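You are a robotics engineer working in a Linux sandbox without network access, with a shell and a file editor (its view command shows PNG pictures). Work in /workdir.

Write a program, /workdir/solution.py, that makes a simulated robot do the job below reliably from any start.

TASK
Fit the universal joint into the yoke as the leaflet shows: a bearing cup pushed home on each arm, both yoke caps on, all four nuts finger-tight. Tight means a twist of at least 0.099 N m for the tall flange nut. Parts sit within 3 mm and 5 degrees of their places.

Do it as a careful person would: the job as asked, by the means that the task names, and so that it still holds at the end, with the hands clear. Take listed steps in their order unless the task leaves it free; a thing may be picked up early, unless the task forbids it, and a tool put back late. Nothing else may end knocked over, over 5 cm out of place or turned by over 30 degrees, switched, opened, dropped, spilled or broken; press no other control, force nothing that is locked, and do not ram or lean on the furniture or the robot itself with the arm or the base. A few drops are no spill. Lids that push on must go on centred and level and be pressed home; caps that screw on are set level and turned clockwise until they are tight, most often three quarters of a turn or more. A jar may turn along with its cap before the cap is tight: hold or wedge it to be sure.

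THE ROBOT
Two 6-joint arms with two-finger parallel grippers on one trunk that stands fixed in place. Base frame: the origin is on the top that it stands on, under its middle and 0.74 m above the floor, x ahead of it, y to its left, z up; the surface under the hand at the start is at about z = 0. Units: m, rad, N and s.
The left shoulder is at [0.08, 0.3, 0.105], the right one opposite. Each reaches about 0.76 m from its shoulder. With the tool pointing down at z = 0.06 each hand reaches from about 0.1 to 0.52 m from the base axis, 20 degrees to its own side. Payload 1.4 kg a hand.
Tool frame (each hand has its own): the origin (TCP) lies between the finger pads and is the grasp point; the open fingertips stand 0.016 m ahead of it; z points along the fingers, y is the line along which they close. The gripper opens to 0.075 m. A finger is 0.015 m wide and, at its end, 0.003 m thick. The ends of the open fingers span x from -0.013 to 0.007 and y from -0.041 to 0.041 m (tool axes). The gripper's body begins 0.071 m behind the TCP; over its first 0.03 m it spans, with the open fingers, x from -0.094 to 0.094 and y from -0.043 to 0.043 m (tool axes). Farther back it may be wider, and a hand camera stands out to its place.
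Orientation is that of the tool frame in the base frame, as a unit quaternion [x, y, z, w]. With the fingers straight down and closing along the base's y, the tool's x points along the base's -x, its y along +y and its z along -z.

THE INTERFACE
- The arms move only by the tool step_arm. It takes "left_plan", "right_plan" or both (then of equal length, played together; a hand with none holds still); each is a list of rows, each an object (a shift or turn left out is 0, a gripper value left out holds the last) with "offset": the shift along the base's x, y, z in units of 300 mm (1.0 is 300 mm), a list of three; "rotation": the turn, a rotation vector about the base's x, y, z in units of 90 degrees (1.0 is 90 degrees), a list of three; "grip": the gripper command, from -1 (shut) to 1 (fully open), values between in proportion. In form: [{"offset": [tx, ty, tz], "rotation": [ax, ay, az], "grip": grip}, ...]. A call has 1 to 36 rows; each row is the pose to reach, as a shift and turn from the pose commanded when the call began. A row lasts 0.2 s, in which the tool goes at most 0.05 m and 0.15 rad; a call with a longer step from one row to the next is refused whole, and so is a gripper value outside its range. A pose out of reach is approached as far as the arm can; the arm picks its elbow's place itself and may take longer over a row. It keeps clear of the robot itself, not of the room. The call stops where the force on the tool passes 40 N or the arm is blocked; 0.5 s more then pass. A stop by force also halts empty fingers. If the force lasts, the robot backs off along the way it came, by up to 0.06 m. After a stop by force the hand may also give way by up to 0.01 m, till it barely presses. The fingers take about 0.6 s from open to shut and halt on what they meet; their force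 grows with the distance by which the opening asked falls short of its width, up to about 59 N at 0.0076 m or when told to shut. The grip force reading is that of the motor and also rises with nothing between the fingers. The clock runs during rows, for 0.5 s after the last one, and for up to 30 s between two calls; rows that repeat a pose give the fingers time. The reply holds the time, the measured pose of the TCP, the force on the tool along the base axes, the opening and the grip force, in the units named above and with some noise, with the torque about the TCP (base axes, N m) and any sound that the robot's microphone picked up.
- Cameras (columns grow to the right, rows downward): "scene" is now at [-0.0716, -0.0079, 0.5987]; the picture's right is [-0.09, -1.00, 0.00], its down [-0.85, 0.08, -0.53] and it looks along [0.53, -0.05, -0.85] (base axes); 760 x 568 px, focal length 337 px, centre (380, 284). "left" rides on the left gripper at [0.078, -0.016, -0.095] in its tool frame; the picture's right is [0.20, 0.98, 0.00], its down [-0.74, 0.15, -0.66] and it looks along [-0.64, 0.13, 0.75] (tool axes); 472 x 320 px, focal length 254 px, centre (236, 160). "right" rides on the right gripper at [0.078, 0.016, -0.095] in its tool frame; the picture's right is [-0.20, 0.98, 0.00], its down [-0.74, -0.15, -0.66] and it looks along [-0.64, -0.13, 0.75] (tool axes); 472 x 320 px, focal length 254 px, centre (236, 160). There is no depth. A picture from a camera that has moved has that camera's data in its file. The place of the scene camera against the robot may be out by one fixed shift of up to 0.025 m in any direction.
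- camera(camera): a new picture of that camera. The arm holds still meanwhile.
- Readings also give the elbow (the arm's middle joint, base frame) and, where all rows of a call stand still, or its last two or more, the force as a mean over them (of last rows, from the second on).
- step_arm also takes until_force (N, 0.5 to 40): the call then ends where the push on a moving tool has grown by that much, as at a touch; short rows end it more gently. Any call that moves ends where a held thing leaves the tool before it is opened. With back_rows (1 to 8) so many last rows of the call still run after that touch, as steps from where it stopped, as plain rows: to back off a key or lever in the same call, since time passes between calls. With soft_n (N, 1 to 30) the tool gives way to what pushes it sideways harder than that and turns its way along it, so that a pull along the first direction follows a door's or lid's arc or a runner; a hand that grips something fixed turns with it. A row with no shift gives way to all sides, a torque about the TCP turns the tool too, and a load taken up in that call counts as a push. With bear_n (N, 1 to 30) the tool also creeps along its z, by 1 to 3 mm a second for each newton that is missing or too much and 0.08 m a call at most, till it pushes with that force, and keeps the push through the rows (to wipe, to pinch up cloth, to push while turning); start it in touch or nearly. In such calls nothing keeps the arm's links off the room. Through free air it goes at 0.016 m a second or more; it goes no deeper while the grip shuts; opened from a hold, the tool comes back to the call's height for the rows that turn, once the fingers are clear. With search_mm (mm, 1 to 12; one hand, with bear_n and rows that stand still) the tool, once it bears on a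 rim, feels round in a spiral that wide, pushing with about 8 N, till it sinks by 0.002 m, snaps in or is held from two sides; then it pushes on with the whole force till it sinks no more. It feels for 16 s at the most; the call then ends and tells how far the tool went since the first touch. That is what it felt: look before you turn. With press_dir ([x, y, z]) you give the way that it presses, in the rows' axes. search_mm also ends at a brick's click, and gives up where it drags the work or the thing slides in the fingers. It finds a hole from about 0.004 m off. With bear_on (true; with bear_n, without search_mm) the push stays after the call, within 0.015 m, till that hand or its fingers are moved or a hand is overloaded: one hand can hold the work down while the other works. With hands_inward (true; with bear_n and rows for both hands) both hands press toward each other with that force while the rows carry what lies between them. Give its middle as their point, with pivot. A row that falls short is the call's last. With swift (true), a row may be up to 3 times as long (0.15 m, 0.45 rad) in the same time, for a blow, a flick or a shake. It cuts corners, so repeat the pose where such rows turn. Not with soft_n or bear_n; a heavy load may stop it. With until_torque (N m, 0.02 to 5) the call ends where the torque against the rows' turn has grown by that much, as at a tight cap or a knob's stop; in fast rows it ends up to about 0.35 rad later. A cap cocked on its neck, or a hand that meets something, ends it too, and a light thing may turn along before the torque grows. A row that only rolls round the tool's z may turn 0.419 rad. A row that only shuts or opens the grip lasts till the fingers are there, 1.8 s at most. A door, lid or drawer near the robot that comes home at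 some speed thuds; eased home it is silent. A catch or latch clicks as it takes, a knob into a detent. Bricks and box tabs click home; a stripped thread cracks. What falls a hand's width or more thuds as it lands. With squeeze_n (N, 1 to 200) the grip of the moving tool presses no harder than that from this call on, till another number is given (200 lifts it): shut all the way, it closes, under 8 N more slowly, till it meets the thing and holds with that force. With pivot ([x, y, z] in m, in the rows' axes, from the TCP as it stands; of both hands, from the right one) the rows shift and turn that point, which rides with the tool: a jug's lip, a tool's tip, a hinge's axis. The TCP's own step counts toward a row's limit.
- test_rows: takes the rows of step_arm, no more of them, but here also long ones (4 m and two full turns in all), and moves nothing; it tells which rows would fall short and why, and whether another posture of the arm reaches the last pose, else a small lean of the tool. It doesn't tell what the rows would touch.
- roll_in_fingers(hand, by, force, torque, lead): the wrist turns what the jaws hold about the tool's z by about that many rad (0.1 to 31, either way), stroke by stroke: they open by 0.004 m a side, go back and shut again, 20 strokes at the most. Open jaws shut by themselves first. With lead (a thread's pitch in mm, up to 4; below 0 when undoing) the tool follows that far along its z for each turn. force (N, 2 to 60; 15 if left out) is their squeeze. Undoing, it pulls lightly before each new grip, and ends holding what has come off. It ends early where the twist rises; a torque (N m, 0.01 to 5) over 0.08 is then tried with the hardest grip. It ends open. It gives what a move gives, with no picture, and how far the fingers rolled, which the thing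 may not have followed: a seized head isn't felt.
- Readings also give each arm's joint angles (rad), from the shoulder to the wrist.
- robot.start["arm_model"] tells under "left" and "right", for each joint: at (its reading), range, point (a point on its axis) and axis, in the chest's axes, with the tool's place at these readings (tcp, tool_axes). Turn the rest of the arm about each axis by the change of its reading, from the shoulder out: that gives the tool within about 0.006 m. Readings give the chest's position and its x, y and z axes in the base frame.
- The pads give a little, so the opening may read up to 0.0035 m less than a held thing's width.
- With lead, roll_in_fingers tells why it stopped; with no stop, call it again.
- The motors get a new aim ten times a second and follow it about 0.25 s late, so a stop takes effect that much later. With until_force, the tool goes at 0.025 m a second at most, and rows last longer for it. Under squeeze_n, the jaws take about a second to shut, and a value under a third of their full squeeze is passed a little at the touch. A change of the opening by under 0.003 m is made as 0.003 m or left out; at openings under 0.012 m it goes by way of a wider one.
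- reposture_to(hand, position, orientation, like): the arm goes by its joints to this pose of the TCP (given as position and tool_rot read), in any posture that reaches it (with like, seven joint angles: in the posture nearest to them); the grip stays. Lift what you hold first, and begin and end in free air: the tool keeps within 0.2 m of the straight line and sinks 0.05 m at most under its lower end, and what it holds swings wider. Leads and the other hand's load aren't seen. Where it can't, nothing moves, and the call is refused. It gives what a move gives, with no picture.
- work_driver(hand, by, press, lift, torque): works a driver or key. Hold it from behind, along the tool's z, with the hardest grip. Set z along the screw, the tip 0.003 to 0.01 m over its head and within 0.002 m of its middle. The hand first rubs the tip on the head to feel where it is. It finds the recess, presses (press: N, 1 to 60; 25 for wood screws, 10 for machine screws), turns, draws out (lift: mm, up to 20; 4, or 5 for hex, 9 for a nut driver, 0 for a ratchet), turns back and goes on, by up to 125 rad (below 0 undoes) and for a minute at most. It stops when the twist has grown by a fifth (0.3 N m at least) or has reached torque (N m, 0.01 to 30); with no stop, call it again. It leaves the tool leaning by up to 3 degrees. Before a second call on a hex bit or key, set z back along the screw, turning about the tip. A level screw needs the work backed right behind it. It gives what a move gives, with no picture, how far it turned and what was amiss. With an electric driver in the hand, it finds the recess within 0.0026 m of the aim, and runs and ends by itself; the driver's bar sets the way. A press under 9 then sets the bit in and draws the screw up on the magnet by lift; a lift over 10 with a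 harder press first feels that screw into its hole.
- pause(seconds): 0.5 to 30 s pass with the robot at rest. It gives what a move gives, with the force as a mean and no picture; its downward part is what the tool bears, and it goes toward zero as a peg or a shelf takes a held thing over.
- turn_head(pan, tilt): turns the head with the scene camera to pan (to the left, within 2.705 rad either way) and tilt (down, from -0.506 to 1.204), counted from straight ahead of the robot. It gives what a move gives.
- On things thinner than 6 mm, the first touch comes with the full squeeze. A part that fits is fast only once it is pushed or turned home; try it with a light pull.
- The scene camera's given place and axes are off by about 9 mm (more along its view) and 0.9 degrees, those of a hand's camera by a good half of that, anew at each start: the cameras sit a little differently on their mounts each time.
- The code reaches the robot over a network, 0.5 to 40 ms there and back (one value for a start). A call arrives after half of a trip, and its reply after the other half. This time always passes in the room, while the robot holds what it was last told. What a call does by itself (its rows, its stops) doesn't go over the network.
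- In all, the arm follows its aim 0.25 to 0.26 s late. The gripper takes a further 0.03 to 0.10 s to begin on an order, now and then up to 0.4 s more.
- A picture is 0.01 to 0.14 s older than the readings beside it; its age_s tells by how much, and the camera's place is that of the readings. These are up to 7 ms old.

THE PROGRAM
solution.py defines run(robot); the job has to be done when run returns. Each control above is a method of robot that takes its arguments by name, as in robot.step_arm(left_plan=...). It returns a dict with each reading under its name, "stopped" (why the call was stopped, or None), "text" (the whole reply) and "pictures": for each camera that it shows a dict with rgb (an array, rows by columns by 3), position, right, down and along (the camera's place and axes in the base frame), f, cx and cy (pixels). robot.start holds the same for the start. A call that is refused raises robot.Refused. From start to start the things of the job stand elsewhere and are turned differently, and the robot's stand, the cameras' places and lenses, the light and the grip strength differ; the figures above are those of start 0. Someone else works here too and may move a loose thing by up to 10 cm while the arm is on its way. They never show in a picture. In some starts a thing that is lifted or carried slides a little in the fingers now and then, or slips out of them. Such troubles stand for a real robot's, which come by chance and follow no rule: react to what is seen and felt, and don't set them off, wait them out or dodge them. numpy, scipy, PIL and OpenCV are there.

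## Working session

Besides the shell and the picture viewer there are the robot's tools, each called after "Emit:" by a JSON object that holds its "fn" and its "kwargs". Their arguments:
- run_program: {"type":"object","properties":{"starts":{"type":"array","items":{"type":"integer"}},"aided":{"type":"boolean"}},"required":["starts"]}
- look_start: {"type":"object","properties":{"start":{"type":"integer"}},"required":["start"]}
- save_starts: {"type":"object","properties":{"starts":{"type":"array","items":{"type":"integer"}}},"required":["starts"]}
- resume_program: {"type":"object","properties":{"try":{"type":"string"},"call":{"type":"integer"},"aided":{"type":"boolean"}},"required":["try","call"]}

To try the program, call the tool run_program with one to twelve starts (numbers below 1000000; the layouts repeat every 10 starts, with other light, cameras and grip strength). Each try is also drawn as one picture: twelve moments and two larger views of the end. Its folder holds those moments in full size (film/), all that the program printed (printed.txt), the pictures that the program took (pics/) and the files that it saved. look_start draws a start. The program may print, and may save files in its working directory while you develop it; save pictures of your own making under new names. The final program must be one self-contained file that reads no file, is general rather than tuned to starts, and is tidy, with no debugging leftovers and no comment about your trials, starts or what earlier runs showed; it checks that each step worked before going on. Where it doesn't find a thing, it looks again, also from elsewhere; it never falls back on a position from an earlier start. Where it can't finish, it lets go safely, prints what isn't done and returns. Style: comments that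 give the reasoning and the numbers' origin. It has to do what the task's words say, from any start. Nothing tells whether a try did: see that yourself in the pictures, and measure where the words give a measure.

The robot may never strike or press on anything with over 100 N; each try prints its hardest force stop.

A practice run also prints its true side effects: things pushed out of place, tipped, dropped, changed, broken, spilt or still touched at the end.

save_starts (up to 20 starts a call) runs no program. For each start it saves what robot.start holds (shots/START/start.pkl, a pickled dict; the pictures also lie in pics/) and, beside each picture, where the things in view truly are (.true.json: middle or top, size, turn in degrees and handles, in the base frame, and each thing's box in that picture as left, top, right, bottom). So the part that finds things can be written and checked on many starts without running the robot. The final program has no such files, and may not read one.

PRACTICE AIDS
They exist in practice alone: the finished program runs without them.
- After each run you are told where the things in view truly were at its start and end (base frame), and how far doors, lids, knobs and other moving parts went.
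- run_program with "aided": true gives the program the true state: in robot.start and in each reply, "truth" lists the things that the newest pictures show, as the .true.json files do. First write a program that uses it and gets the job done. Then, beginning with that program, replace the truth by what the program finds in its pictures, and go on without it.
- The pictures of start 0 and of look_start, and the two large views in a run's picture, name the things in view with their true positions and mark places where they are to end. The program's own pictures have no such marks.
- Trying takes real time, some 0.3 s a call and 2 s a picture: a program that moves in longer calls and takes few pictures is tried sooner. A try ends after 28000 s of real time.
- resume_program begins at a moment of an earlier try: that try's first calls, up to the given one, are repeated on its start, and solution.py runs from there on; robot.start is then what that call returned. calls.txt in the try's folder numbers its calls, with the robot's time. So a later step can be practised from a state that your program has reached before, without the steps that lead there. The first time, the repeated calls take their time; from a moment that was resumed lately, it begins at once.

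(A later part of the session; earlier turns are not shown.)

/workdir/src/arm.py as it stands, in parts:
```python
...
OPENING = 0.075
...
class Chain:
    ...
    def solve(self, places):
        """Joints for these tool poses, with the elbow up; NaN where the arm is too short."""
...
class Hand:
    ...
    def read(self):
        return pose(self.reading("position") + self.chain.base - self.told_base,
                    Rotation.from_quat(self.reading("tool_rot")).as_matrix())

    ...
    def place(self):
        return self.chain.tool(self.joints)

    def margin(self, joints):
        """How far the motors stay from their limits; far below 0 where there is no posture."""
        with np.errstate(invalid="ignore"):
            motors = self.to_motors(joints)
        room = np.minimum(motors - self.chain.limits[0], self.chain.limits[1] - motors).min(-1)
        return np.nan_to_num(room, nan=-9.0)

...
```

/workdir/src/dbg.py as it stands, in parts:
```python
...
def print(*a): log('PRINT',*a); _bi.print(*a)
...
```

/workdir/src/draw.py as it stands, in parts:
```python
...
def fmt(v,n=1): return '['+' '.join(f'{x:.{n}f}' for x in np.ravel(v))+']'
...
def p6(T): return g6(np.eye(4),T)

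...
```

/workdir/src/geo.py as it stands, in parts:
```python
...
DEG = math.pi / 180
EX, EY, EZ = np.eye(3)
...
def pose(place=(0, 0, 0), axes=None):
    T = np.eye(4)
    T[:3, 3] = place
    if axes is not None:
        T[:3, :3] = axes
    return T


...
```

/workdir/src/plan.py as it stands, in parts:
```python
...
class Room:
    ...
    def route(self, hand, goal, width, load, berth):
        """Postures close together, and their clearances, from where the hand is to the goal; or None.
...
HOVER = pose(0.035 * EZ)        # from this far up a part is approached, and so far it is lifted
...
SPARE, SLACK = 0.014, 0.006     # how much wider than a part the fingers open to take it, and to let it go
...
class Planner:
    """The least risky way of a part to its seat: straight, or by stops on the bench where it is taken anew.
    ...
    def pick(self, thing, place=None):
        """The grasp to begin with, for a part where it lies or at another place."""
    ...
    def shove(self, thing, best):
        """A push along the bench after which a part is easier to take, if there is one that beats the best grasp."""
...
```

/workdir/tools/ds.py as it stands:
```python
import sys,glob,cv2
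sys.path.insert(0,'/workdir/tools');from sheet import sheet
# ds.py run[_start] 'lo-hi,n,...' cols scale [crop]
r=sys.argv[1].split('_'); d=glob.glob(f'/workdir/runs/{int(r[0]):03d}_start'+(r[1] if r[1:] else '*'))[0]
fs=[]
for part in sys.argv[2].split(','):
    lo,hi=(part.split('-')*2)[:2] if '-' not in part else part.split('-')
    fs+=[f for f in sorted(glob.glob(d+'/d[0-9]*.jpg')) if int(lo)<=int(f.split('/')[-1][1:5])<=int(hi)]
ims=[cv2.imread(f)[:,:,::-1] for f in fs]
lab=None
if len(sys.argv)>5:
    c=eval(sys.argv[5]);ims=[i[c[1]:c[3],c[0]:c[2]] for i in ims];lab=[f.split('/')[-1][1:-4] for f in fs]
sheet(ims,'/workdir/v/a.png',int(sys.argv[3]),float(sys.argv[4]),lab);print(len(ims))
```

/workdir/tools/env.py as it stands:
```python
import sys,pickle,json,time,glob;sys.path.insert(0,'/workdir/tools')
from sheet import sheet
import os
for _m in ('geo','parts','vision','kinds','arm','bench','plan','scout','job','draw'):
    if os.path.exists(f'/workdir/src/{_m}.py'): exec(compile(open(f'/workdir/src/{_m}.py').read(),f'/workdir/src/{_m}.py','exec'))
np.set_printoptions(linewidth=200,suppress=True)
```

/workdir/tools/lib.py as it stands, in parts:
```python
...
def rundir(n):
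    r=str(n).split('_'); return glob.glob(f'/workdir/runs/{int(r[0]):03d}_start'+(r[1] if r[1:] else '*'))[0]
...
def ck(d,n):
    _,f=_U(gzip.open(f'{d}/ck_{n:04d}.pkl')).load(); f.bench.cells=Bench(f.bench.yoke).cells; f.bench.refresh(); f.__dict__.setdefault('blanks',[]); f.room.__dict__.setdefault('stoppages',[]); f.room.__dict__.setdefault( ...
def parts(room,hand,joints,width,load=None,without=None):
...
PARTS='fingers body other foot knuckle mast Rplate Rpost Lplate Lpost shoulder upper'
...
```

Emit:
{"fn": "run_program", "kwargs": {"starts": [20,23,21,25], "aided": true}}

```text
start 20: the program ran to its end; ended at 2481 s after 1249 calls; force stops 0; side effects: none; picture: runs/039_start20/film.png
truly, at the start (base frame, m): new joint spider middle [0.285, 0.007, 0.012], turned 167.0 degrees; bearing cup middle [0.314, -0.264, 0.022], turned -36.0 degrees; bearing cup middle [0.36, -0.296, 0.022], turned -36.0 degrees; bearing cup middle [0.405, -0.329, 0.022], turned -36.0 degrees; bearing cup middle [0.45, -0.362, 0.022], turned -36.0 degrees; yoke cap middle [0.217, 0.09, 0.01], turned -96.0 degrees; yoke cap middle [0.175, 0.16, 0.01], turned 166.0 degrees; tall flange nut middle [0.385, -0.044, 0.007], turned 90.0 degrees; tall flange nut middle [0.409, -0.232, 0.007], turned 94.0 degrees; tall flange nut middle [0.159, -0.143, 0.007], turned 134.0 degrees; tall flange nut middle [0.328, -0.377, 0.015], turned 149.0 degrees; joint parts board middle [0.364, -0.339, 0.008], turned -36.0 degrees; scrap tray middle [0.555, -0.449, 0.015], turned -45.0 degrees; universal joint leaflet middle [0.463, 0.071, 0.133], turned -46.0 degrees; new float middle [0.619, -0.569, 0.01], turned -45.0 degrees; brown float middle [0.682, -0.506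, 0.01], turned -45.0 degrees
truly, at the end (base frame, m): new joint spider middle [0.225, -0.119, 0.066], turned -135.0 degrees; bearing cup middle [0.248, -0.096, 0.066], turned -45.0 degrees; bearing cup middle [0.202, -0.096, 0.066], turned -135.0 degrees; bearing cup middle [0.248, -0.142, 0.066], turned 45.0 degrees; bearing cup middle [0.202, -0.142, 0.066], turned -45.0 degrees; yoke cap middle [0.25, -0.144, 0.076], turned -135.0 degrees; yoke cap middle [0.203, -0.097, 0.076], turned 46.0 degrees; tall flange nut middle [0.266, -0.127, 0.092], turned 27.0 degrees; tall flange nut middle [0.187, -0.113, 0.092], turned 147.0 degrees; tall flange nut middle [0.159, -0.143, 0.007], turned 134.0 degrees; tall flange nut middle [0.233, -0.16, 0.092], turned 87.0 degrees; joint parts board middle [0.363, -0.338, 0.008], turned -36.0 degrees; scrap tray middle [0.555, -0.449, 0.015], turned -45.0 degrees; new float middle [0.619, -0.569, 0.01], turned -45.0 degrees; brown float middle [0.682, -0.506, 0.01], turned -45.0 degrees; universal joint leaflet middle [0.463, 0.071, 0.133], turned -46.0 degrees
Working on the cup of the first saddle: the cup of the first saddle does not go in.
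Working on the cup of the first saddle: the cup of the first saddle is not in its place.
Working on the cup of the second saddle: the cup of the second saddle is not in its place.
Working on the cup of the first free arm: the cup does not lie as it seemed to.
Working on the second cap: the cap has slipped out of the fingers.
Working on the fourth nut: there is no clear way.
Working on the fourth nut: there is no clear way.
Working on the fourth nut: there is no clear way.
Working on the fourth nut: there is no clear way.
Working on the fourth nut: there is no clear way.
Working on the fourth nut: there is no clear way.
Working on the fourth nut: there is no clear way.
Working on the fourth nut: there is no clear way.
Working on the fourth nut: there is no clear way.
Working on the fourth nut: there is no clear way.
Working on the fourth nut: there is no clear way.
Working on the fourth nut: there is no clear way.
Working on the fourth nut: there is no clear way.
Working on the fourth nut: there is no clear way.
Working on the fourth nut: there is no clear way.
Working on the fourth nut: there is no clear way.
Stopped: the fourth nut takes too many steps.
Not done: the fourth nut.

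start 23: the program ran to its end; ended at 1820 s after 1001 calls; force stops 0; side effects: none; picture: runs/039_start23/film.png
truly, at the start (base frame, m): new joint spider middle [0.191, -0.35, 0.012], turned 131.0 degrees; bearing cup middle [0.369, -0.311, 0.022], turned -46.0 degrees; bearing cup middle [0.408, -0.351, 0.022], turned -46.0 degrees; bearing cup middle [0.447, -0.391, 0.022], turned -46.0 degrees; bearing cup middle [0.486, -0.431, 0.022], turned -46.0 degrees; yoke cap middle [0.312, -0.079, 0.01], turned -154.0 degrees; yoke cap middle [0.034, 0.156, 0.01], turned -102.0 degrees; tall flange nut middle [0.308, -0.444, 0.007], turned -7.0 degrees; tall flange nut middle [0.216, -0.048, 0.007], turned -128.0 degrees; tall flange nut middle [0.397, -0.172, 0.007], turned 83.0 degrees; tall flange nut middle [0.546, -0.309, 0.007], turned -164.0 degrees; joint parts board middle [0.405, -0.394, 0.008], turned -46.0 degrees; scrap tray middle [0.555, -0.52, 0.015], turned -45.0 degrees; universal joint leaflet middle [0.484, 0.036, 0.133], turned -39.0 degrees; brown float middle [0.682, -0.576, 0.01], turned -45.0 degrees; new float middle [0.619, -0.64, 0.01], turned -45.0 degrees
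truly, at the end (base frame, m): new joint spider middle [0.227, -0.191, 0.066], turned 135.0 degrees; bearing cup middle [0.25, -0.168, 0.066], turned 135.0 degrees; bearing cup middle [0.25, -0.214, 0.066], turned 45.0 degrees; bearing cup middle [0.204, -0.168, 0.066], turned -135.0 degrees; bearing cup middle [0.204, -0.214, 0.066], turned -45.0 degrees; yoke cap middle [0.25, -0.214, 0.076], turned -135.0 degrees; yoke cap middle [0.203, -0.168, 0.076], turned 45.0 degrees; tall flange nut middle [0.233, -0.231, 0.092], turned 27.0 degrees; tall flange nut middle [0.266, -0.198, 0.092], turned 146.0 degrees; tall flange nut middle [0.187, -0.184, 0.092], turned 28.0 degrees; tall flange nut middle [0.219, -0.151, 0.092], turned -168.0 degrees; joint parts board middle [0.404, -0.393, 0.008], turned -46.0 degrees; scrap tray middle [0.555, -0.52, 0.015], turned -45.0 degrees; new float middle [0.619, -0.64, 0.01], turned -45.0 degrees; universal joint leaflet middle [0.484, 0.036, 0.133], turned -39.0 degrees
Working on the spider: there is no clear way.
Working on the spider: there is no clear way.
Working on the spider: there is no clear way.
Working on the second cap: there is no way to take the cap.
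The joint is fitted and the nuts are tight.

start 21: the program ran to its end; ended at 2423 s after 1181 calls; force stops 1, the hardest at 40 N; side effects: none; picture: runs/039_start21/film.png
truly, at the start (base frame, m): new joint spider middle [0.214, 0.04, 0.012], turned 157.0 degrees; bearing cup middle [0.359, -0.176, 0.022], turned -50.0 degrees; bearing cup middle [0.395, -0.219, 0.022], turned -50.0 degrees; bearing cup middle [0.431, -0.262, 0.022], turned -50.0 degrees; bearing cup middle [0.467, -0.305, 0.022], turned -50.0 degrees; yoke cap middle [0.116, 0.001, 0.01], turned -12.0 degrees; yoke cap middle [0.106, -0.17, 0.01], turned -39.0 degrees; tall flange nut middle [0.183, -0.212, 0.007], turned 79.0 degrees; tall flange nut middle [0.305, -0.409, 0.007], turned -99.0 degrees; tall flange nut middle [0.592, -0.27, 0.007], turned -17.0 degrees; joint parts board middle [0.388, -0.261, 0.008], turned -50.0 degrees; scrap tray middle [0.555, -0.449, 0.015], turned -45.0 degrees; universal joint leaflet middle [0.493, 0.064, 0.133], turned -58.0 degrees; new float middle [0.619, -0.569, 0.01], turned -45.0 degrees
truly, at the end (base frame, m): new joint spider middle [0.227, -0.12, 0.066], turned 45.0 degrees; bearing cup middle [0.204, -0.143, 0.066], turned -45.0 degrees; bearing cup middle [0.204, -0.097, 0.066], turned -135.0 degrees; bearing cup middle [0.251, -0.144, 0.066], turned 45.0 degrees; bearing cup middle [0.25, -0.097, 0.066], turned 135.0 degrees; yoke cap middle [0.203, -0.097, 0.076], turned 45.0 degrees; yoke cap middle [0.25, -0.143, 0.076], turned -136.0 degrees; tall flange nut middle [0.233, -0.16, 0.092], turned 86.0 degrees; tall flange nut middle [0.266, -0.127, 0.092], turned -32.0 degrees; tall flange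 nut middle [0.187, -0.113, 0.092], turned 26.0 degrees; tall flange nut middle [0.219, -0.081, 0.092], turned -35.0 degrees; scrap tray middle [0.555, -0.449, 0.015], turned -45.0 degrees; joint parts board middle [0.388, -0.261, 0.008], turned -50.0 degrees; universal joint leaflet middle [0.498, 0.066, 0.133], turned -60.0 degrees; new float middle [0.619, -0.569, 0.01], turned -45.0 degrees; brown float middle [0.682, -0.506, 0.01], turned -45.0 degrees
Working on the first nut: there is no way to take the nut.
Working on the fourth nut: the fingers did not close on the nut as they should.
Working on the fourth nut: the nut is no longer where it was.
Working on the fourth nut: the nut is no longer where it was.
The joint is fitted and the nuts are tight.

start 25: the program ran to its end; ended at 1845 s after 1042 calls; force stops 0; side effects: none; picture: runs/039_start25/film.png
truly, at the start (base frame, m): new joint spider middle [0.314, 0.206, 0.012], turned -77.0 degrees; bearing cup middle [0.296, -0.2, 0.022], turned -83.0 degrees; bearing cup middle [0.302, -0.255, 0.022], turned -83.0 degrees; bearing cup middle [0.309, -0.311, 0.022], turned -83.0 degrees; bearing cup middle [0.315, -0.367, 0.022], turned -83.0 degrees; yoke cap middle [0.165, 0.318, 0.01], turned 175.0 degrees; yoke cap middle [0.436, -0.045, 0.01], turned -133.0 degrees; tall flange nut middle [0.262, -0.219, 0.015], turned -145.0 degrees; tall flange nut middle [0.16, -0.241, 0.007], turned 174.0 degrees; tall flange nut middle [0.175, -0.097, 0.007], turned 58.0 degrees; tall flange nut middle [0.372, -0.138, 0.007], turned 176.0 degrees; joint parts board middle [0.274, -0.287, 0.008], turned -83.0 degrees; scrap tray middle [0.275, -0.51, 0.015], turned -90.0 degrees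; universal joint leaflet middle [0.614, 0.04, 0.133], turned -94.0 degrees; brown float middle [0.325, -0.64, 0.01], turned -90.0 degrees; new float middle [0.235, -0.64, 0.01], turned -90.0 degrees
truly, at the end (base frame, m): new joint spider middle [0.275, -0.046, 0.066], turned -90.0 degrees; bearing cup middle [0.308, -0.046, 0.066], turned 90.0 degrees; bearing cup middle [0.275, -0.013, 0.066], turned 180.0 degrees; bearing cup middle [0.275, -0.079, 0.066], turned 0.0 degrees; bearing cup middle [0.243, -0.046, 0.066], turned -90.0 degrees; yoke cap middle [0.275, -0.012, 0.076], turned 0.0 degrees; yoke cap middle [0.274, -0.078, 0.076], turned 180.0 degrees; tall flange nut middle [0.252, -0.078, 0.092], turned -137.0 degrees; tall flange nut middle [0.298, -0.012, 0.092], turned -19.0 degrees; tall flange nut middle [0.298, -0.078, 0.092], turned -17.0 degrees; tall flange nut middle [0.252, -0.012, 0.092], turned 163.0 degrees; scrap tray middle [0.275, -0.51, 0.015], turned -90.0 degrees; joint parts board middle [0.274, -0.286, 0.008], turned -83.0 degrees; brown float middle [0.325, -0.64, 0.01], turned -90.0 degrees; new float middle [0.235, -0.64, 0.01], turned -90.0 degrees; universal joint leaflet middle [0.614, 0.04, 0.133], turned -94.0 degrees
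The joint is fitted and the nuts are tight.
```

```bash
cd /workdir; cat tools/lg.sh; grep -n "PRINT\|> achieve\|end t\|leant\|step_arm" runs/039_start20/log.txt | cut -c1-220 | grep -v "turn by\|torque" | head -80
```

```text
#!/bin/bash
# lg.sh RUNDIR lo hi [pattern to drop]
grep -v "${4:-^\[[0-9]*\]       fit}" /workdir/runs/$1*/log.txt | grep -v "step_arm None ..stops so far[^,]*,[^,]*$" | sed 's/ at\[[^]]*\]//' | awk -F'[][]' -v a=$2 -v b=$3 '$2>=a && $2<=b' | cut -c1-${W:-190}
3:[5] > achieve the spider t=9.4 real=13
129:[53] > achieve the cup of the first saddle t=120.6 real=128
482:[156] PRINT Working on the cup of the first saddle: the cup of the first saddle does not go in.
797:[245] PRINT Working on the cup of the first saddle: the cup of the first saddle is not in its place.
981:[307] > achieve the cup of the second saddle t=533.8 real=629
1411:[401] PRINT Working on the cup of the second saddle: the cup of the second saddle is not in its place.
1587:[458] > achieve the cup of the first free arm t=796.6 real=889
1611:[465] PRINT Working on the cup of the first free arm: the cup does not lie as it seemed to.
1795:[531] > achieve the cup of the second free arm t=940.4 real=1024
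1982:[601] > achieve the cup of the first saddle t=1086.7 real=1154
2017:[615] > achieve the cup of the second saddle t=1120.3 real=1181
2030:[617] > achieve the cup of the first free arm t=1124.2 real=1184
2043:[619] > achieve the first cap t=1126.5 real=1186
2255:[694] > achieve the second cap t=1237.4 real=1279
2326:[716]     step_arm stopped in row 6 (right hand): the held thing left the tool; the commanded pose is now the measured one ['stopped in row 6 (right hand): the held thing left the tool; the commanded pose is now the
2330:[717] PRINT Working on the second cap: the cap has slipped out of the fingers.
2453:[762] > achieve the first nut t=1361.3 real=1386
2667:[899] > achieve the second nut t=1591.0 real=1555
2864:[1031] > achieve the third nut t=1823.1 real=1745
3051:[1161] > achieve the fourth nut t=2052.5 real=1931
3137:[1195] PRINT Working on the fourth nut: there is no clear way.
3140:[1195] PRINT Working on the fourth nut: there is no clear way.
3143:[1195] PRINT Working on the fourth nut: there is no clear way.
3146:[1195] PRINT Working on the fourth nut: there is no clear way.
3149:[1195] PRINT Working on the fourth nut: there is no clear way.
3152:[1195] PRINT Working on the fourth nut: there is no clear way.
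3155:[1195] PRINT Working on the fourth nut: there is no clear way.
3158:[1195] PRINT Working on the fourth nut: there is no clear way.
3161:[1195] PRINT Working on the fourth nut: there is no clear way.
3295:[1248] PRINT Working on the fourth nut: there is no clear way.
3298:[1248] PRINT Working on the fourth nut: there is no clear way.
3301:[1248] PRINT Working on the fourth nut: there is no clear way.
3304:[1248] PRINT Working on the fourth nut: there is no clear way.
3307:[1248] PRINT Working on the fourth nut: there is no clear way.
3310:[1248] PRINT Working on the fourth nut: there is no clear way.
3313:[1248] PRINT Working on the fourth nut: there is no clear way.
3314:[1248] PRINT Stopped: the fourth nut takes too many steps.
3317:[1249] PRINT Not done: the fourth nut.
3318:[1249] end t 2480.8 real 2799 cpu 983
```

```bash
cd /workdir && for s in 21 23 25; do echo == $s; grep "PRINT\|> achieve\|end t\|leant\|step_arm\|shove" runs/039_start$s/log.txt | cut -c1-250 | grep -v "turn by\|torque" | head -60; done
```

```text
== 21
[5] > achieve the spider t=8.5 real=12
[55] > achieve the cup of the first saddle t=102.1 real=109
[147] > achieve the cup of the second saddle t=269.2 real=306
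[226] > achieve the cup of the first free arm t=407.8 real=476
[302] > achieve the cup of the second free arm t=554.5 real=647
[361] > achieve the cup of the first saddle t=675.5 real=761
[363] > achieve the cup of the second saddle t=678.5 real=764
[365] > achieve the cup of the first free arm t=681.4 real=766
[367] > achieve the first cap t=685.3 real=770
[406] > achieve the second cap t=743.8 real=824
[439] > achieve the first nut t=800.1 real=877
[439]    shove nut[270.2 -191.9 7.9 86.6 28.9 28.9] truth [1 0 -1] y37.0 t93 Choice(inf right w=0.013000000000000001 short=None grasp[0.0 0.0 13.5 0.0 180.0 0.0]) -> Choice(5.5 right w=None short=[-0.04242641 -0.04242641  0.        ]  place[287.1 -17
[439] > shove nut[270.2 -191.9 7.9 86.6 28.9 28.9] truth [1 0 -1] y37.0 t93 Choice(5.5 right w=None short=[-0.04242641 -0.04242641  0.        ]  place[287.1 -176.4 21.5 -24.6 158.5 24.6]) t=800.1 real=879
[446]    shove nut[177.9 -221.2 6.5 0.0 0.0 47.3] truth [1 1 0] y79.0 t0 Choice(inf right w=0.013000000000000001 short=None grasp[0.0 0.0 13.5 0.0 180.0 0.0]) -> Choice(inf right w=0.013000000000000001 short=None grasp[0.0 0.0 13.5 0.0 180.0 0.0]) (0
[446] PRINT Working on the first nut: there is no way to take the nut.
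[567] > achieve the second nut t=1024.1 real=1042
[703] > achieve the third nut t=1243.1 real=1198
[846] > achieve the fourth nut t=1486.6 real=1389
[932]     step_arm stopped in row 1 (left hand): the force on the tool passed its limit at 40 N (the readings are from after the stop); the commanded pose is now the measured one ['stopped in row 1 (left hand): the force on the tool passed its limit 
[934] PRINT Working on the fourth nut: the fingers did not close on the nut as they should.
[956] PRINT Working on the fourth nut: the nut is no longer where it was.
[1034] PRINT Working on the fourth nut: the nut is no longer where it was.
[1175] > achieve the cup of the first free arm t=2407.7 real=2380
[1178] > achieve the cup of the second free arm t=2411.9 real=2384
[1181] PRINT The joint is fitted and the nuts are tight.
[1181] end t 2423.1 real 2393 cpu 631
== 23
[5] > achieve the spider t=8.9 real=12
[25] PRINT Working on the spider: there is no clear way.
[25] PRINT Working on the spider: there is no clear way.
[25] PRINT Working on the spider: there is no clear way.
[63] > achieve the cup of the first saddle t=167.0 real=235
[106] > achieve the cup of the second saddle t=234.0 real=310
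[172] > achieve the cup of the first free arm t=376.8 real=477
[225] > achieve the cup of the second free arm t=480.7 real=590
[316] > achieve the cup of the first saddle t=618.8 real=734
[318] > achieve the cup of the second saddle t=621.0 real=737
[320] > achieve the cup of the first free arm t=623.6 real=739
[322] > achieve the first cap t=627.0 real=742
[403] > achieve the second cap t=757.0 real=870
[405]    shove cap[26.8 148.2 9.5 0.0 0.0 77.5] truth [-1 -0 1] y-102.0 t0 Choice(inf right w=0.016 short=None grasp[0.0 0.0 18.3 0.0 180.0 0.0]) -> Choice(4.2 right w=None short=[-0.05795555 -0.01552914  0.        ]  place[65.2 150.5 19.2 43.2 -161.
[405] > shove cap[26.8 148.2 9.5 0.0 0.0 77.5] truth [-1 -0 1] y-102.0 t0 Choice(4.2 right w=None short=[-0.05795555 -0.01552914  0.        ]  place[65.2 150.5 19.2 43.2 -161.1 -43.2]) t=765.1 real=884
[409]     step_arm None ["right hand out of reach, approached as far as the arm can: row 1 (row 1: the arm would meet the robot's body; short by 0.008 m and 0.0 rad)"]
[419]    shove cap[25.7 148.2 9.5 0.0 0.0 77.7] truth [0 -0 1] y-102.0 t0 Choice(inf right w=0.016 short=None grasp[0.0 0.0 18.3 0.0 180.0 0.0]) -> Choice(4.2 right w=None short=[ 0.04242641 -0.04242641  0.        ]  place[-8.8 173.3 21.5 -24.6 158.5
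[419] > shove cap[25.7 148.2 9.5 0.0 0.0 77.7] truth [0 -0 1] y-102.0 t0 Choice(4.2 right w=None short=[ 0.04242641 -0.04242641  0.        ]  place[-8.8 173.3 21.5 -24.6 158.5 24.6]) t=807.7 real=928
[430]    shove cap[50.0 128.1 9.5 0.0 0.0 68.8] truth [-1 1 1] y-111.0 t0 Choice(inf right w=0.016 short=None grasp[0.0 0.0 18.3 0.0 180.0 0.0]) -> Choice(inf right w=0.016 short=None grasp[0.0 0.0 18.3 0.0 180.0 0.0]) (2.2s) 
[430] PRINT Working on the second cap: there is no way to take the cap.
[432]    shove cap[50.7 127.9 9.5 0.0 0.0 68.6] truth [-2 1 1] y-111.0 t0 Choice(inf right w=0.016 short=None grasp[0.0 0.0 18.3 0.0 180.0 0.0]) -> Choice(3.7 right w=None short=[ 0.05196152 -0.03        0.        ]  place[24.3 136.9 21.5 -144.3 63.7
[432] > shove cap[50.7 127.9 9.5 0.0 0.0 68.6] truth [-2 1 1] y-111.0 t0 Choice(3.7 right w=None short=[ 0.05196152 -0.03        0.        ]  place[24.3 136.9 21.5 -144.3 63.7 17.7]) t=842.4 real=959
[481] > achieve the first nut t=939.2 real=1037
[614] > achieve the second nut t=1153.6 real=1190
[756] > achieve the third nut t=1391.2 real=1371
[874] > achieve the fourth nut t=1597.8 real=1528
[995] > achieve the cup of the first free arm t=1804.4 real=1688
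[998] > achieve the cup of the second free arm t=1808.0 real=1691
[1001] PRINT The joint is fitted and the nuts are tight.
[1001] end t 1819.6 real 1698 cpu 372
== 25
[5] > achieve the spider t=8.4 real=10
[56] > achieve the cup of the first saddle t=105.1 real=106
[162] > achieve the cup of the second saddle t=333.9 real=383
[238] > achieve the cup of the first free arm t=454.9 real=513
[312] > achieve the cup of the second free arm t=582.5 real=665
[383] > achieve the cup of the first saddle t=755.9 real=833
[385] > achieve the cup of the second saddle t=758.8 real=835
[387] > achieve the cup of the first free arm t=761.2 real=838
[389] > achieve the first cap t=763.4 real=840
[434] > achieve the second cap t=825.4 real=896
[492] > achieve the first nut t=930.9 real=999
[646] > achieve the second nut t=1180.3 real=1182
[771] > achieve the third nut t=1387.9 real=1329
[910] > achieve the fourth nut t=1615.0 real=1506
[1036] > achieve the cup of the first free arm t=1832.7 real=1672
[1039] > achieve the cup of the second free arm t=1835.9 real=1675
[1042] PRINT The joint is fitted and the nuts are tight.
[1042] end t 1845.1 real 1681 cpu 334
```

```bash
cd /workdir && W=260 tools/lg.sh 039_start20 1161 1200 | head -70; cat > tools/t56.py <<'E'
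exec(open('/workdir/tools/lib.py').read())
def dbgroute(run,n):
    d=rundir(run); f=ck(d,n); P=Planner(f.room,f.goal,f.seat); print(PARTS)
    th=[t for t in f.bench.loose if t.kind is f.goal.kind][0]; print(p6(th.place))
    c=P.pick(th); print('pick',c.cost)
    if c.cost>7: c=P.shove(th,c)
    h=c.hand; T=c.place if c.grasp is None else th.place@c.grasp; w=0 if c.grasp is None else min(c.width+SPARE,OPENING); print(c.cost,h.side,c.short,p6(T),'width now',h.width)
    for z in (0,0.015,0.035,0.055,0.085,0.125):
        q=h.chain.solve(pose(z*EZ)@T); print(z,fmt(q/DEG,0),h.margin(q).round(2),parts(f.room,h,q,w).round(),parts(f.room,h,q,h.width)[0,:2].round())
    goal=h.chain.solve(HOVER@T)
    for q in np.linspace(h.joints,goal,10): print(fmt(q/DEG,0),parts(f.room,h,q,w).round())
    for ww in (w,h.width):
      for berth in (0.016,0.008,0.004):
        t=time.time(); r=f.room.route(h,goal,ww,None,berth); print(ww,berth,r and (len(r[0]),r[1].min()),time.time()-t)
    return f
if len(sys.argv)>2: dbgroute(sys.argv[1],int(sys.argv[2]))
E
python3 tools/t56.py 39_20 1195;  python3 tools/t56.py 39_23 25
```

```text
[1161] > achieve the fourth nut t=2052.5 real=1931
[1161] > pick t=2052.5 real=1932
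[1161] > visit [320.8 -243.7 8.0] t=2052.5 real=1932
[1162]    open_to 0.0750 ->  (0.0s) w=74.9 g=0.0 F=[0.5, 0.7, -2.1] M=[-0.02, -0.02, -0.07]
[1163]    travel ->  (0.4s) right miss[0.0 -1.6 0.4 0.2 -0.0 0.6] q=[23 4 112 63 -0 -58] w=74.9 g=0.0 F=[1.0, -0.4, 1.0] M=[-0.01, 0.04, 0.01]
[1164] > take_in  [320.8 -243.7 8.0] 1.0000 t=2057.8 real=1936
[1164]    identify  [320.8 -243.7 8.0] 1.0000 ->  (4.7s) 
[1164] < take_in 
[1164] > visit [398.9 -298.9 8.0] t=2057.8 real=1941
[1165]    travel ->  (0.1s) right miss[1.3 -0.7 0.0 -0.1 -0.2 -0.2] q=[8 21 92 67 0 -52] w=74.9 g=0.1 F=[-5.3, -1.8, -1.1] M=[-0.02, -0.05, 0.02]
[1166] > take_in  [398.9 -298.9 8.0] 0.9930 t=2064.9 real=1945
[1166]    identify  [428.0 -325.8 8.0] 0.9930 ->  (4.7s) 
[1166] < take_in 
[1166] > rescan [233.3 -125.9 -0.0] t=2064.9 real=1949
[1168] > visit [471.5 -360.0 8.0] t=2070.8 real=1953
[1169]    travel ->  (0.1s) right miss[-2.9 2.4 -1.3 0.3 0.0 -0.9] q=[8 27 88 64 15 -91] w=74.9 g=0.0 F=[-4.8, -1.3, -1.0] M=[0.06, 0.0, -0.05]
[1170] > take_in  [471.5 -360.0 8.0] 0.9860 t=2073.3 real=1955
[1170]    identify  [479.3 -358.0 8.0] 0.9860 ->  (4.8s) 
[1170] < take_in 
[1170] > visit [163.4 -150.5 8.0] t=2073.3 real=1960
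[1171]    travel ->  (13.9s) right miss[1.5 -0.6 1.3 -0.4 -0.5 0.8] q=[92 -14 134 66 14 -68] w=74.9 g=0.0 F=[0.4, 1.8, 0.9] M=[-0.03, -0.04, 0.03]
[1172] > take_in  [163.4 -150.5 8.0] 0.9790 t=2099.3 real=1985
[1172]    identify  [166.1 -149.3 8.0] 0.9790 -> cup[162.2 -145.0 13.3 0.0 0.0 45.0] truth [48 -3 53] y-45.0 t90 (4.6s) 
[1172] < take_in 
[1172] > visit [251.3 -327.7 8.0] t=2099.3 real=1990
[1173]    travel ->  (14.4s) right miss[0.3 -0.0 -0.5 -0.1 -0.5 -0.5] q=[9 -16 131 65 0 -71] w=74.9 g=0.1 F=[0.0, 0.7, 1.3] M=[-0.08, -0.03, -0.03]
[1174] > take_in  [251.3 -327.7 8.0] 0.9720 t=2123.4 real=2016
[1174]    identify  [251.3 -327.7 8.0] 0.9720 ->  (4.8s) 
[1174] < take_in 
[1174] > visit [486.9 -132.6 8.0] t=2123.4 real=2021
[1175]    travel ->  (0.1s) right miss[-1.4 -1.5 -0.6 -0.2 0.9 0.6] q=[31 18 93 52 6 -71] w=74.9 g=0.1 F=[-3.5, -1.9, -0.6] M=[0.02, 0.08, 0.0]
[1176] > take_in  [486.9 -132.6 8.0] 0.9650 t=2131.5 real=2025
[1176]    identify  [486.9 -132.6 8.0] 0.9650 ->  (4.9s) 
[1176] < take_in 
[1176] > rescan [233.3 -125.9 -0.0] t=2131.5 real=2030
[1178] > visit [253.1 -328.5 8.0] t=2137.6 real=2034
[1179]    travel ->  (0.1s) right miss[1.6 2.3 -1.3 -0.1 0.0 0.0] q=[13 -1 122 64 20 14] w=74.9 g=0.0 F=[2.7, 2.4, 0.7] M=[0.05, 0.0, 0.04]
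[1180] > take_in  [253.1 -328.5 8.0] 0.9580 t=2142.6 real=2037
[1180]    identify  [248.0 -324.0 8.0] 0.9580 ->  (5.0s) 
[1180] < take_in 
[1180] > visit [353.0 -298.5 8.0] t=2142.6 real=2043
[1181]    travel ->  (0.1s) right miss[-0.4 -2.1 1.8 -0.7 -0.1 -0.2] q=[-2 15 99 65 1 18] w=74.9 g=0.1 F=[-3.2, 1.0, -1.5] M=[-0.03, -0.03, 0.03]
[1182] > take_in  [353.0 -298.5 8.0] 0.9510 t=2150.0 real=2047
[1182]    identify  [353.6 -300.0 8.0] 0.9510 ->  (5.1s) 
[1182] < take_in 
[1182] > visit [401.5 -331.5 8.0] t=2150.0 real=2052
[1183]    travel ->  (0.1s) right miss[-1.9 1.9 0.1 0.7 -0.0 0.4] q=[-3 13 101 62 14 76] w=74.9 g=0.1 F=[4.2, 0.9, 1.6] M=[0.03, 0.01, 0.04]
[1184] > take_in  [401.5 -331.5 8.0] 0.9440 t=2158.3 real=2058
[1184]    identify  [374.0 -312.7 8.0] 0.9440 ->  (4.8s) 
[1184] < take_in 
[1184] > visit [199.8 -457.4 8.0] t=2158.3 real=2063
[1185]    travel ->  (0.1s) right miss[1.2 -2.4 -0.9 -0.7 0.4 -0.3] q=[-63 -13 128 64 1 77] w=74.9 g=0.0 F=[1.0, -2.6, 0.3] M=[-0.05, 0.04, 0.0]
[1186] > take_in  [199.8 -457.4 8.0] 0.9370 t=2166.2 real=2068
[1186]    identify  [199.8 -457.4 8.0] 0.9370 ->  (4.3s) 
[1186] < take_in 
[1186] > rescan [233.3 -125.9 -0.0] t=2166.2 real=2073
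[1188] > visit [470.8 -359.1 8.0] t=2171.8 real=2076
[1189]    travel ->  (0.1s) right miss[0.0 2.4 1.5 0.8 0.6 -0.3] q=[-11 9 110 38 5 66] w=74.9 g=0.0 F=[-5.5, 0.3, -0.4] M=[0.04, 0.06, -0.04]
[1190] > take_in  [470.8 -359.1 8.0] 0.9300 t=2175.3 real=2079
[1190]    identify  [465.7 -357.7 8.0] 0.9300 ->  (4.9s) 
[1190] < take_in 
[1190] > visit [283.2 -477.6 8.0] t=2175.3 real=2084
[1191]    travel ->  (0.1s) right miss[0.1 -0.3 -1.0 -0.7 0.1 0.6] q=[-49 5 112 63 1 71] w=74.9 g=0.1 F=[-0.5, -0.4, -0.5] M=[-0.04, 0.05, 0.01]
[1192] > take_in  [283.2 -477.6 8.0] 0.9230 t=2183.4 real=2090
[1192]    identify  [283.2 -477.6 8.0] 0.9230 ->  (4.3s) 
[1192] < take_in 
[1192] > visit [428.7 324.9 8.0] t=2183.4 real=2094
[1192] > park t=2183.4 real=2094
[1193]    travel ->  (0.1s) right miss[0.2 0.0 0.4 -0.1 0.2 -0.8] q=[-31 24 73 82 -2 -3] w=74.9 g=0.1 F=[-1.1, 0.1, -1.1] M=[0.01, 0.02, -0.02]
[1194]    travel ->  (0.3s) left miss[-1.1 1.0 -0.6 -0.1 0.2 0.5] q=[9 -34 147 23 6 6] w=74.9 g=0.0 F=[-2.5, -1.7, -2.2] M=[0.02, -0.02, 0.08]
fingers body other foot knuckle mast Rplate Rpost Lplate Lpost shoulder upper
fingers body other foot knuckle mast Rplate Rpost Lplate Lpost shoulder upperTraceback (most recent call last):
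  File "/workdir/tools/t56.py", line 16, in <module>
    if len(sys.argv)>2: dbgroute(sys.argv[1],int(sys.argv[2]))
                        ~~~~~~~~^^^^^^^^^^^^^^^^^^^^^^^^^^^^^^
  File "/workdir/tools/t56.py", line 4, in dbgroute
    th=[t for t in f.bench.loose if t.kind is f.goal.kind][0]; print(p6(th.place))
       ~~~~~~~~~~~~~~~~~~~~~~~~~~~~~~~~~~~~~~~~~~~~~~~~~~~^^^
IndexError: list index out of range
Traceback (most recent call last):
  File "/workdir/tools/t56.py", line 16, in <module>
    if len(sys.argv)>2: dbgroute(sys.argv[1],int(sys.argv[2]))
                        ~~~~~~~~^^^^^^^^^^^^^^^^^^^^^^^^^^^^^^
  File "/workdir/tools/t56.py", line 4, in dbgroute
    th=[t for t in f.bench.loose if t.kind is f.goal.kind][0]; print(p6(th.place))
       ~~~~~~~~~~~~~~~~~~~~~~~~~~~~~~~~~~~~~~~~~~~~~~~~~~~^^^
IndexError: list index out of range
```

```bash
cd /workdir && W=260 tools/lg.sh 039_start20 1194 1200 | head -30;  W=260 tools/lg.sh 039_start23 5 30 | head -50; python3 tools/ds.py 39_20 '1172,1195' 2 1
```

```text
[1194]    travel ->  (0.3s) left miss[-1.1 1.0 -0.6 -0.1 0.2 0.5] q=[9 -34 147 23 6 6] w=74.9 g=0.0 F=[-2.5, -1.7, -2.2] M=[0.02, -0.02, 0.08]
[1195] > take_in  [428.7 324.9 8.0] 0.9160 t=2197.2 real=2104
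[1195]    identify  [428.7 324.9 8.0] 0.9160 ->  (4.6s) 
[1195] < take_in 
[1195] > visit [203.3 -123.3 8.0] t=2197.2 real=2109
[1195] PRINT Working on the fourth nut: there is no clear way.
[1195] > pick t=2197.2 real=2133
[1195] > visit [92.0 -216.0 8.0] t=2197.2 real=2133
[1195] PRINT Working on the fourth nut: there is no clear way.
[1195] > pick t=2197.2 real=2159
[1195] > visit [92.0 -216.0 8.0] t=2197.2 real=2159
[1195] PRINT Working on the fourth nut: there is no clear way.
[1195] > pick t=2197.2 real=2184
[1195] > visit [92.0 -216.0 8.0] t=2197.2 real=2184
[1195] PRINT Working on the fourth nut: there is no clear way.
[1195] > pick t=2197.2 real=2210
[1195] > visit [92.0 -216.0 8.0] t=2197.2 real=2210
[1195] PRINT Working on the fourth nut: there is no clear way.
[1195] > pick t=2197.2 real=2234
[1195] > visit [92.0 -216.0 8.0] t=2197.2 real=2234
[1195] PRINT Working on the fourth nut: there is no clear way.
[1195] > pick t=2197.2 real=2259
[1195] > visit [92.0 -216.0 8.0] t=2197.2 real=2259
[1195] PRINT Working on the fourth nut: there is no clear way.
[1195] > pick t=2197.2 real=2283
[1195] > visit [92.0 -216.0 8.0] t=2197.2 real=2283
[1195] PRINT Working on the fourth nut: there is no clear way.
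[1195] > pick t=2197.2 real=2309
[1195] > visit [92.0 -216.0 8.0] t=2197.2 real=2309
[1195] PRINT Working on the fourth nut: there is no clear way.
[5] < survey [217.1 -202.8 -0.0 0.0 0.0 -45.2] leaflet [473.7 17.5 0.0 0.0 0.0 -40.0]
[5] > achieve the spider t=8.9 real=12
[5] > pick t=8.9 real=12
[5] > visit [268.0 -264.0 8.0] t=8.9 real=12
[5] > calibrate right t=8.9 real=12
[5] > park t=8.9 real=12
[6]    travel ->  (0.1s) right miss[-0.3 0.1 0.0 -0.2 0.1 0.3] q=[-11 -20 124 80 -24 31] w=75.0 g=0.1 F=[2.1, -1.0, 1.5] M=[-0.05, 0.02, 0.0]
[8]    travel ->  (2.1s) right miss[-0.9 1.2 0.2 0.1 0.8 -0.5] q=[78 -28 129 77 24 -45] w=75.0 g=0.1 F=[1.0, -0.8, 0.8] M=[0.06, 0.05, -0.02]
[10]    travel ->  (0.5s) right miss[1.3 0.4 0.9 -0.0 -0.0 0.4] q=[32 -43 122 80 0 91] w=75.0 g=0.0 F=[0.1, -0.5, 1.5] M=[-0.01, -0.03, 0.0]
[12]    travel ->  (0.1s) right miss[-0.6 -1.8 0.3 -0.4 0.3 -0.3] q=[10 -37 129 73 -12 52] w=75.0 g=0.0 F=[0.2, 0.9, 1.1] M=[-0.03, 0.02, -0.05]
[14]    travel ->  (0.2s) right miss[-0.3 2.2 0.2 0.0 -0.1 -0.1] q=[44 -18 115 83 0 -95] w=75.0 g=0.0 F=[-1.2, -0.8, 0.6] M=[0.02, 0.06, -0.06]
[16]    travel ->  (0.2s) right miss[0.4 -0.3 0.5 0.1 0.6 0.2] q=[59 -5 109 83 18 20] w=75.0 g=0.0 F=[0.0, 1.2, 2.0] M=[0.02, 0.05, -0.05]
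[17] < calibrate errors [-1.4 -0.1 0.3 1.3 -2.1 0.4 -0.0 -0.6 1.8 5.7 0.0 0.0] base [-3.0 -14.0 0.0] true [-7.9 -7.8 0.0] mount [1.9 -1.7 1.8 -0.6 -0.2 0.4] 0.95
[17] > visit [268.0 -264.0 8.0]   t=48.1 real=45
[18]    travel ->  (0.3s) right miss[1.2 -1.7 -0.9 -0.5 0.1 0.3] q=[-4 11 110 70 -8 35] w=75.0 g=0.2 F=[-1.5, 0.0, 1.3] M=[-0.05, 0.01, 0.02]
[19] > take_in  [268.0 -264.0 8.0] 1.0000 t=52.8 real=49
[19]    identify  [268.0 -264.0 8.0] 1.0000 ->  (2.5s) 
[19] < take_in 
[19] > visit [404.3 -354.0 8.0] t=52.8 real=52
[20]    travel ->  (0.1s) right miss[-1.6 2.4 0.5 0.8 -0.1 -0.7] q=[-11 27 83 69 -1 30] w=75.0 g=0.1 F=[-4.7, 1.6, -1.1] M=[0.0, 0.0, 0.01]
[21] > take_in  [404.3 -354.0 8.0] 0.9930 t=58.1 real=56
[21]    identify  [405.9 -358.7 8.0] 0.9930 -> cup[396.2 -368.0 21.3 0.0 0.0 42.2] truth [4 9 1] y-46.0 t90 (3.3s) 
[21] < take_in 
[21] > rescan [217.1 -202.8 -0.0] t=58.1 real=61
[23] > visit [76.0 -216.0 8.0] t=62.8 real=65
[24]    travel ->  (2.7s) right miss[0.1 -0.0 -1.2 0.3 0.2 0.4] q=[89 1 127 75 11 28] w=75.0 g=0.1 F=[0.6, 2.6, -0.4] M=[0.01, 0.1, 0.02]
[25] > take_in  [76.0 -216.0 8.0] 0.9860 t=71.5 real=73
[25]    identify  [76.0 -216.0 8.0] 0.9860 ->  (2.8s) 
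[25] < take_in 
[25] > visit [188.0 -344.0 8.0] t=71.5 real=76
[25] PRINT Working on the spider: there is no clear way.
[25] > pick t=71.5 real=95
[25] > visit [188.0 -344.0 8.0] t=71.5 real=95
[25] PRINT Working on the spider: there is no clear way.
[25] > pick t=71.5 real=112
[25] > visit [188.0 -344.0 8.0] t=71.5 real=112
[25] PRINT Working on the spider: there is no clear way.
[25] > pick t=71.5 real=131
[25] > visit [188.0 -344.0 8.0] t=71.5 real=131
[26]    travel ->  (16.0s) right miss[-1.0 -3.3 2.6 -0.2 0.4 0.5] q=[-9 9 117 77 10 30] w=75.0 g=0.0 F=[-4.1, -0.6, -0.8] M=[-0.05, -0.02, 0.06]
[27] > take_in  [188.0 -344.0 8.0] 1.0000 t=107.0 real=166
[27]    identify  [179.4 -362.8 8.0] 1.0000 -> spider[177.0 -362.9 12.0 0.0 0.0 40.5] truth [6 5 0] y131.0 t0 (3.5s) 
[27] < take_in 
[27]    find spider [217.1 -202.8 -0.0] -> spider[177.0 -362.9 12.0 0.0 0.0 40.5] truth [6 5 0] y131.0 t0 (19.9s) 
[27]    pick spider[177.0 -362.9 12.0 0.0 0.0 40.5] truth [6 5 0] y131.0 t0 -> Choice(2.6 right w=0.016 short=None grasp[30.0 0.0 11.0 0.0 180.0 0.0])
[28]    open_to 0.0300 ->  (0.0s) w=29.9 g=0.2 F=[-2.8, -0.5, 0.6] M=[-0.02, 0.0, 0.01]
[29]    travel ->  (0.2s) right miss[-0.9 0.8 -0.8 -0.0 0.2 -0.6] q=[-0 -20 136 64 0 -40] w=29.9 g=0.0 F=[1.0, 0.6, 1.7] M=[-0.02, 0.06, -0.02]
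[30] > confirm  spider[177.0 -362.9 12.0 0.0 0.0 40.5] truth [6 5 0] y131.0 t0 t=116.1 real=176
[30]    identify  [177.0 -362.9 12.0] -> spider[180.8 -361.4 12.0 0.0 0.0 40.5] truth [2 4 0] y131.0 t0 (2.5s) 
[30]       locate merit 1.33
2
```

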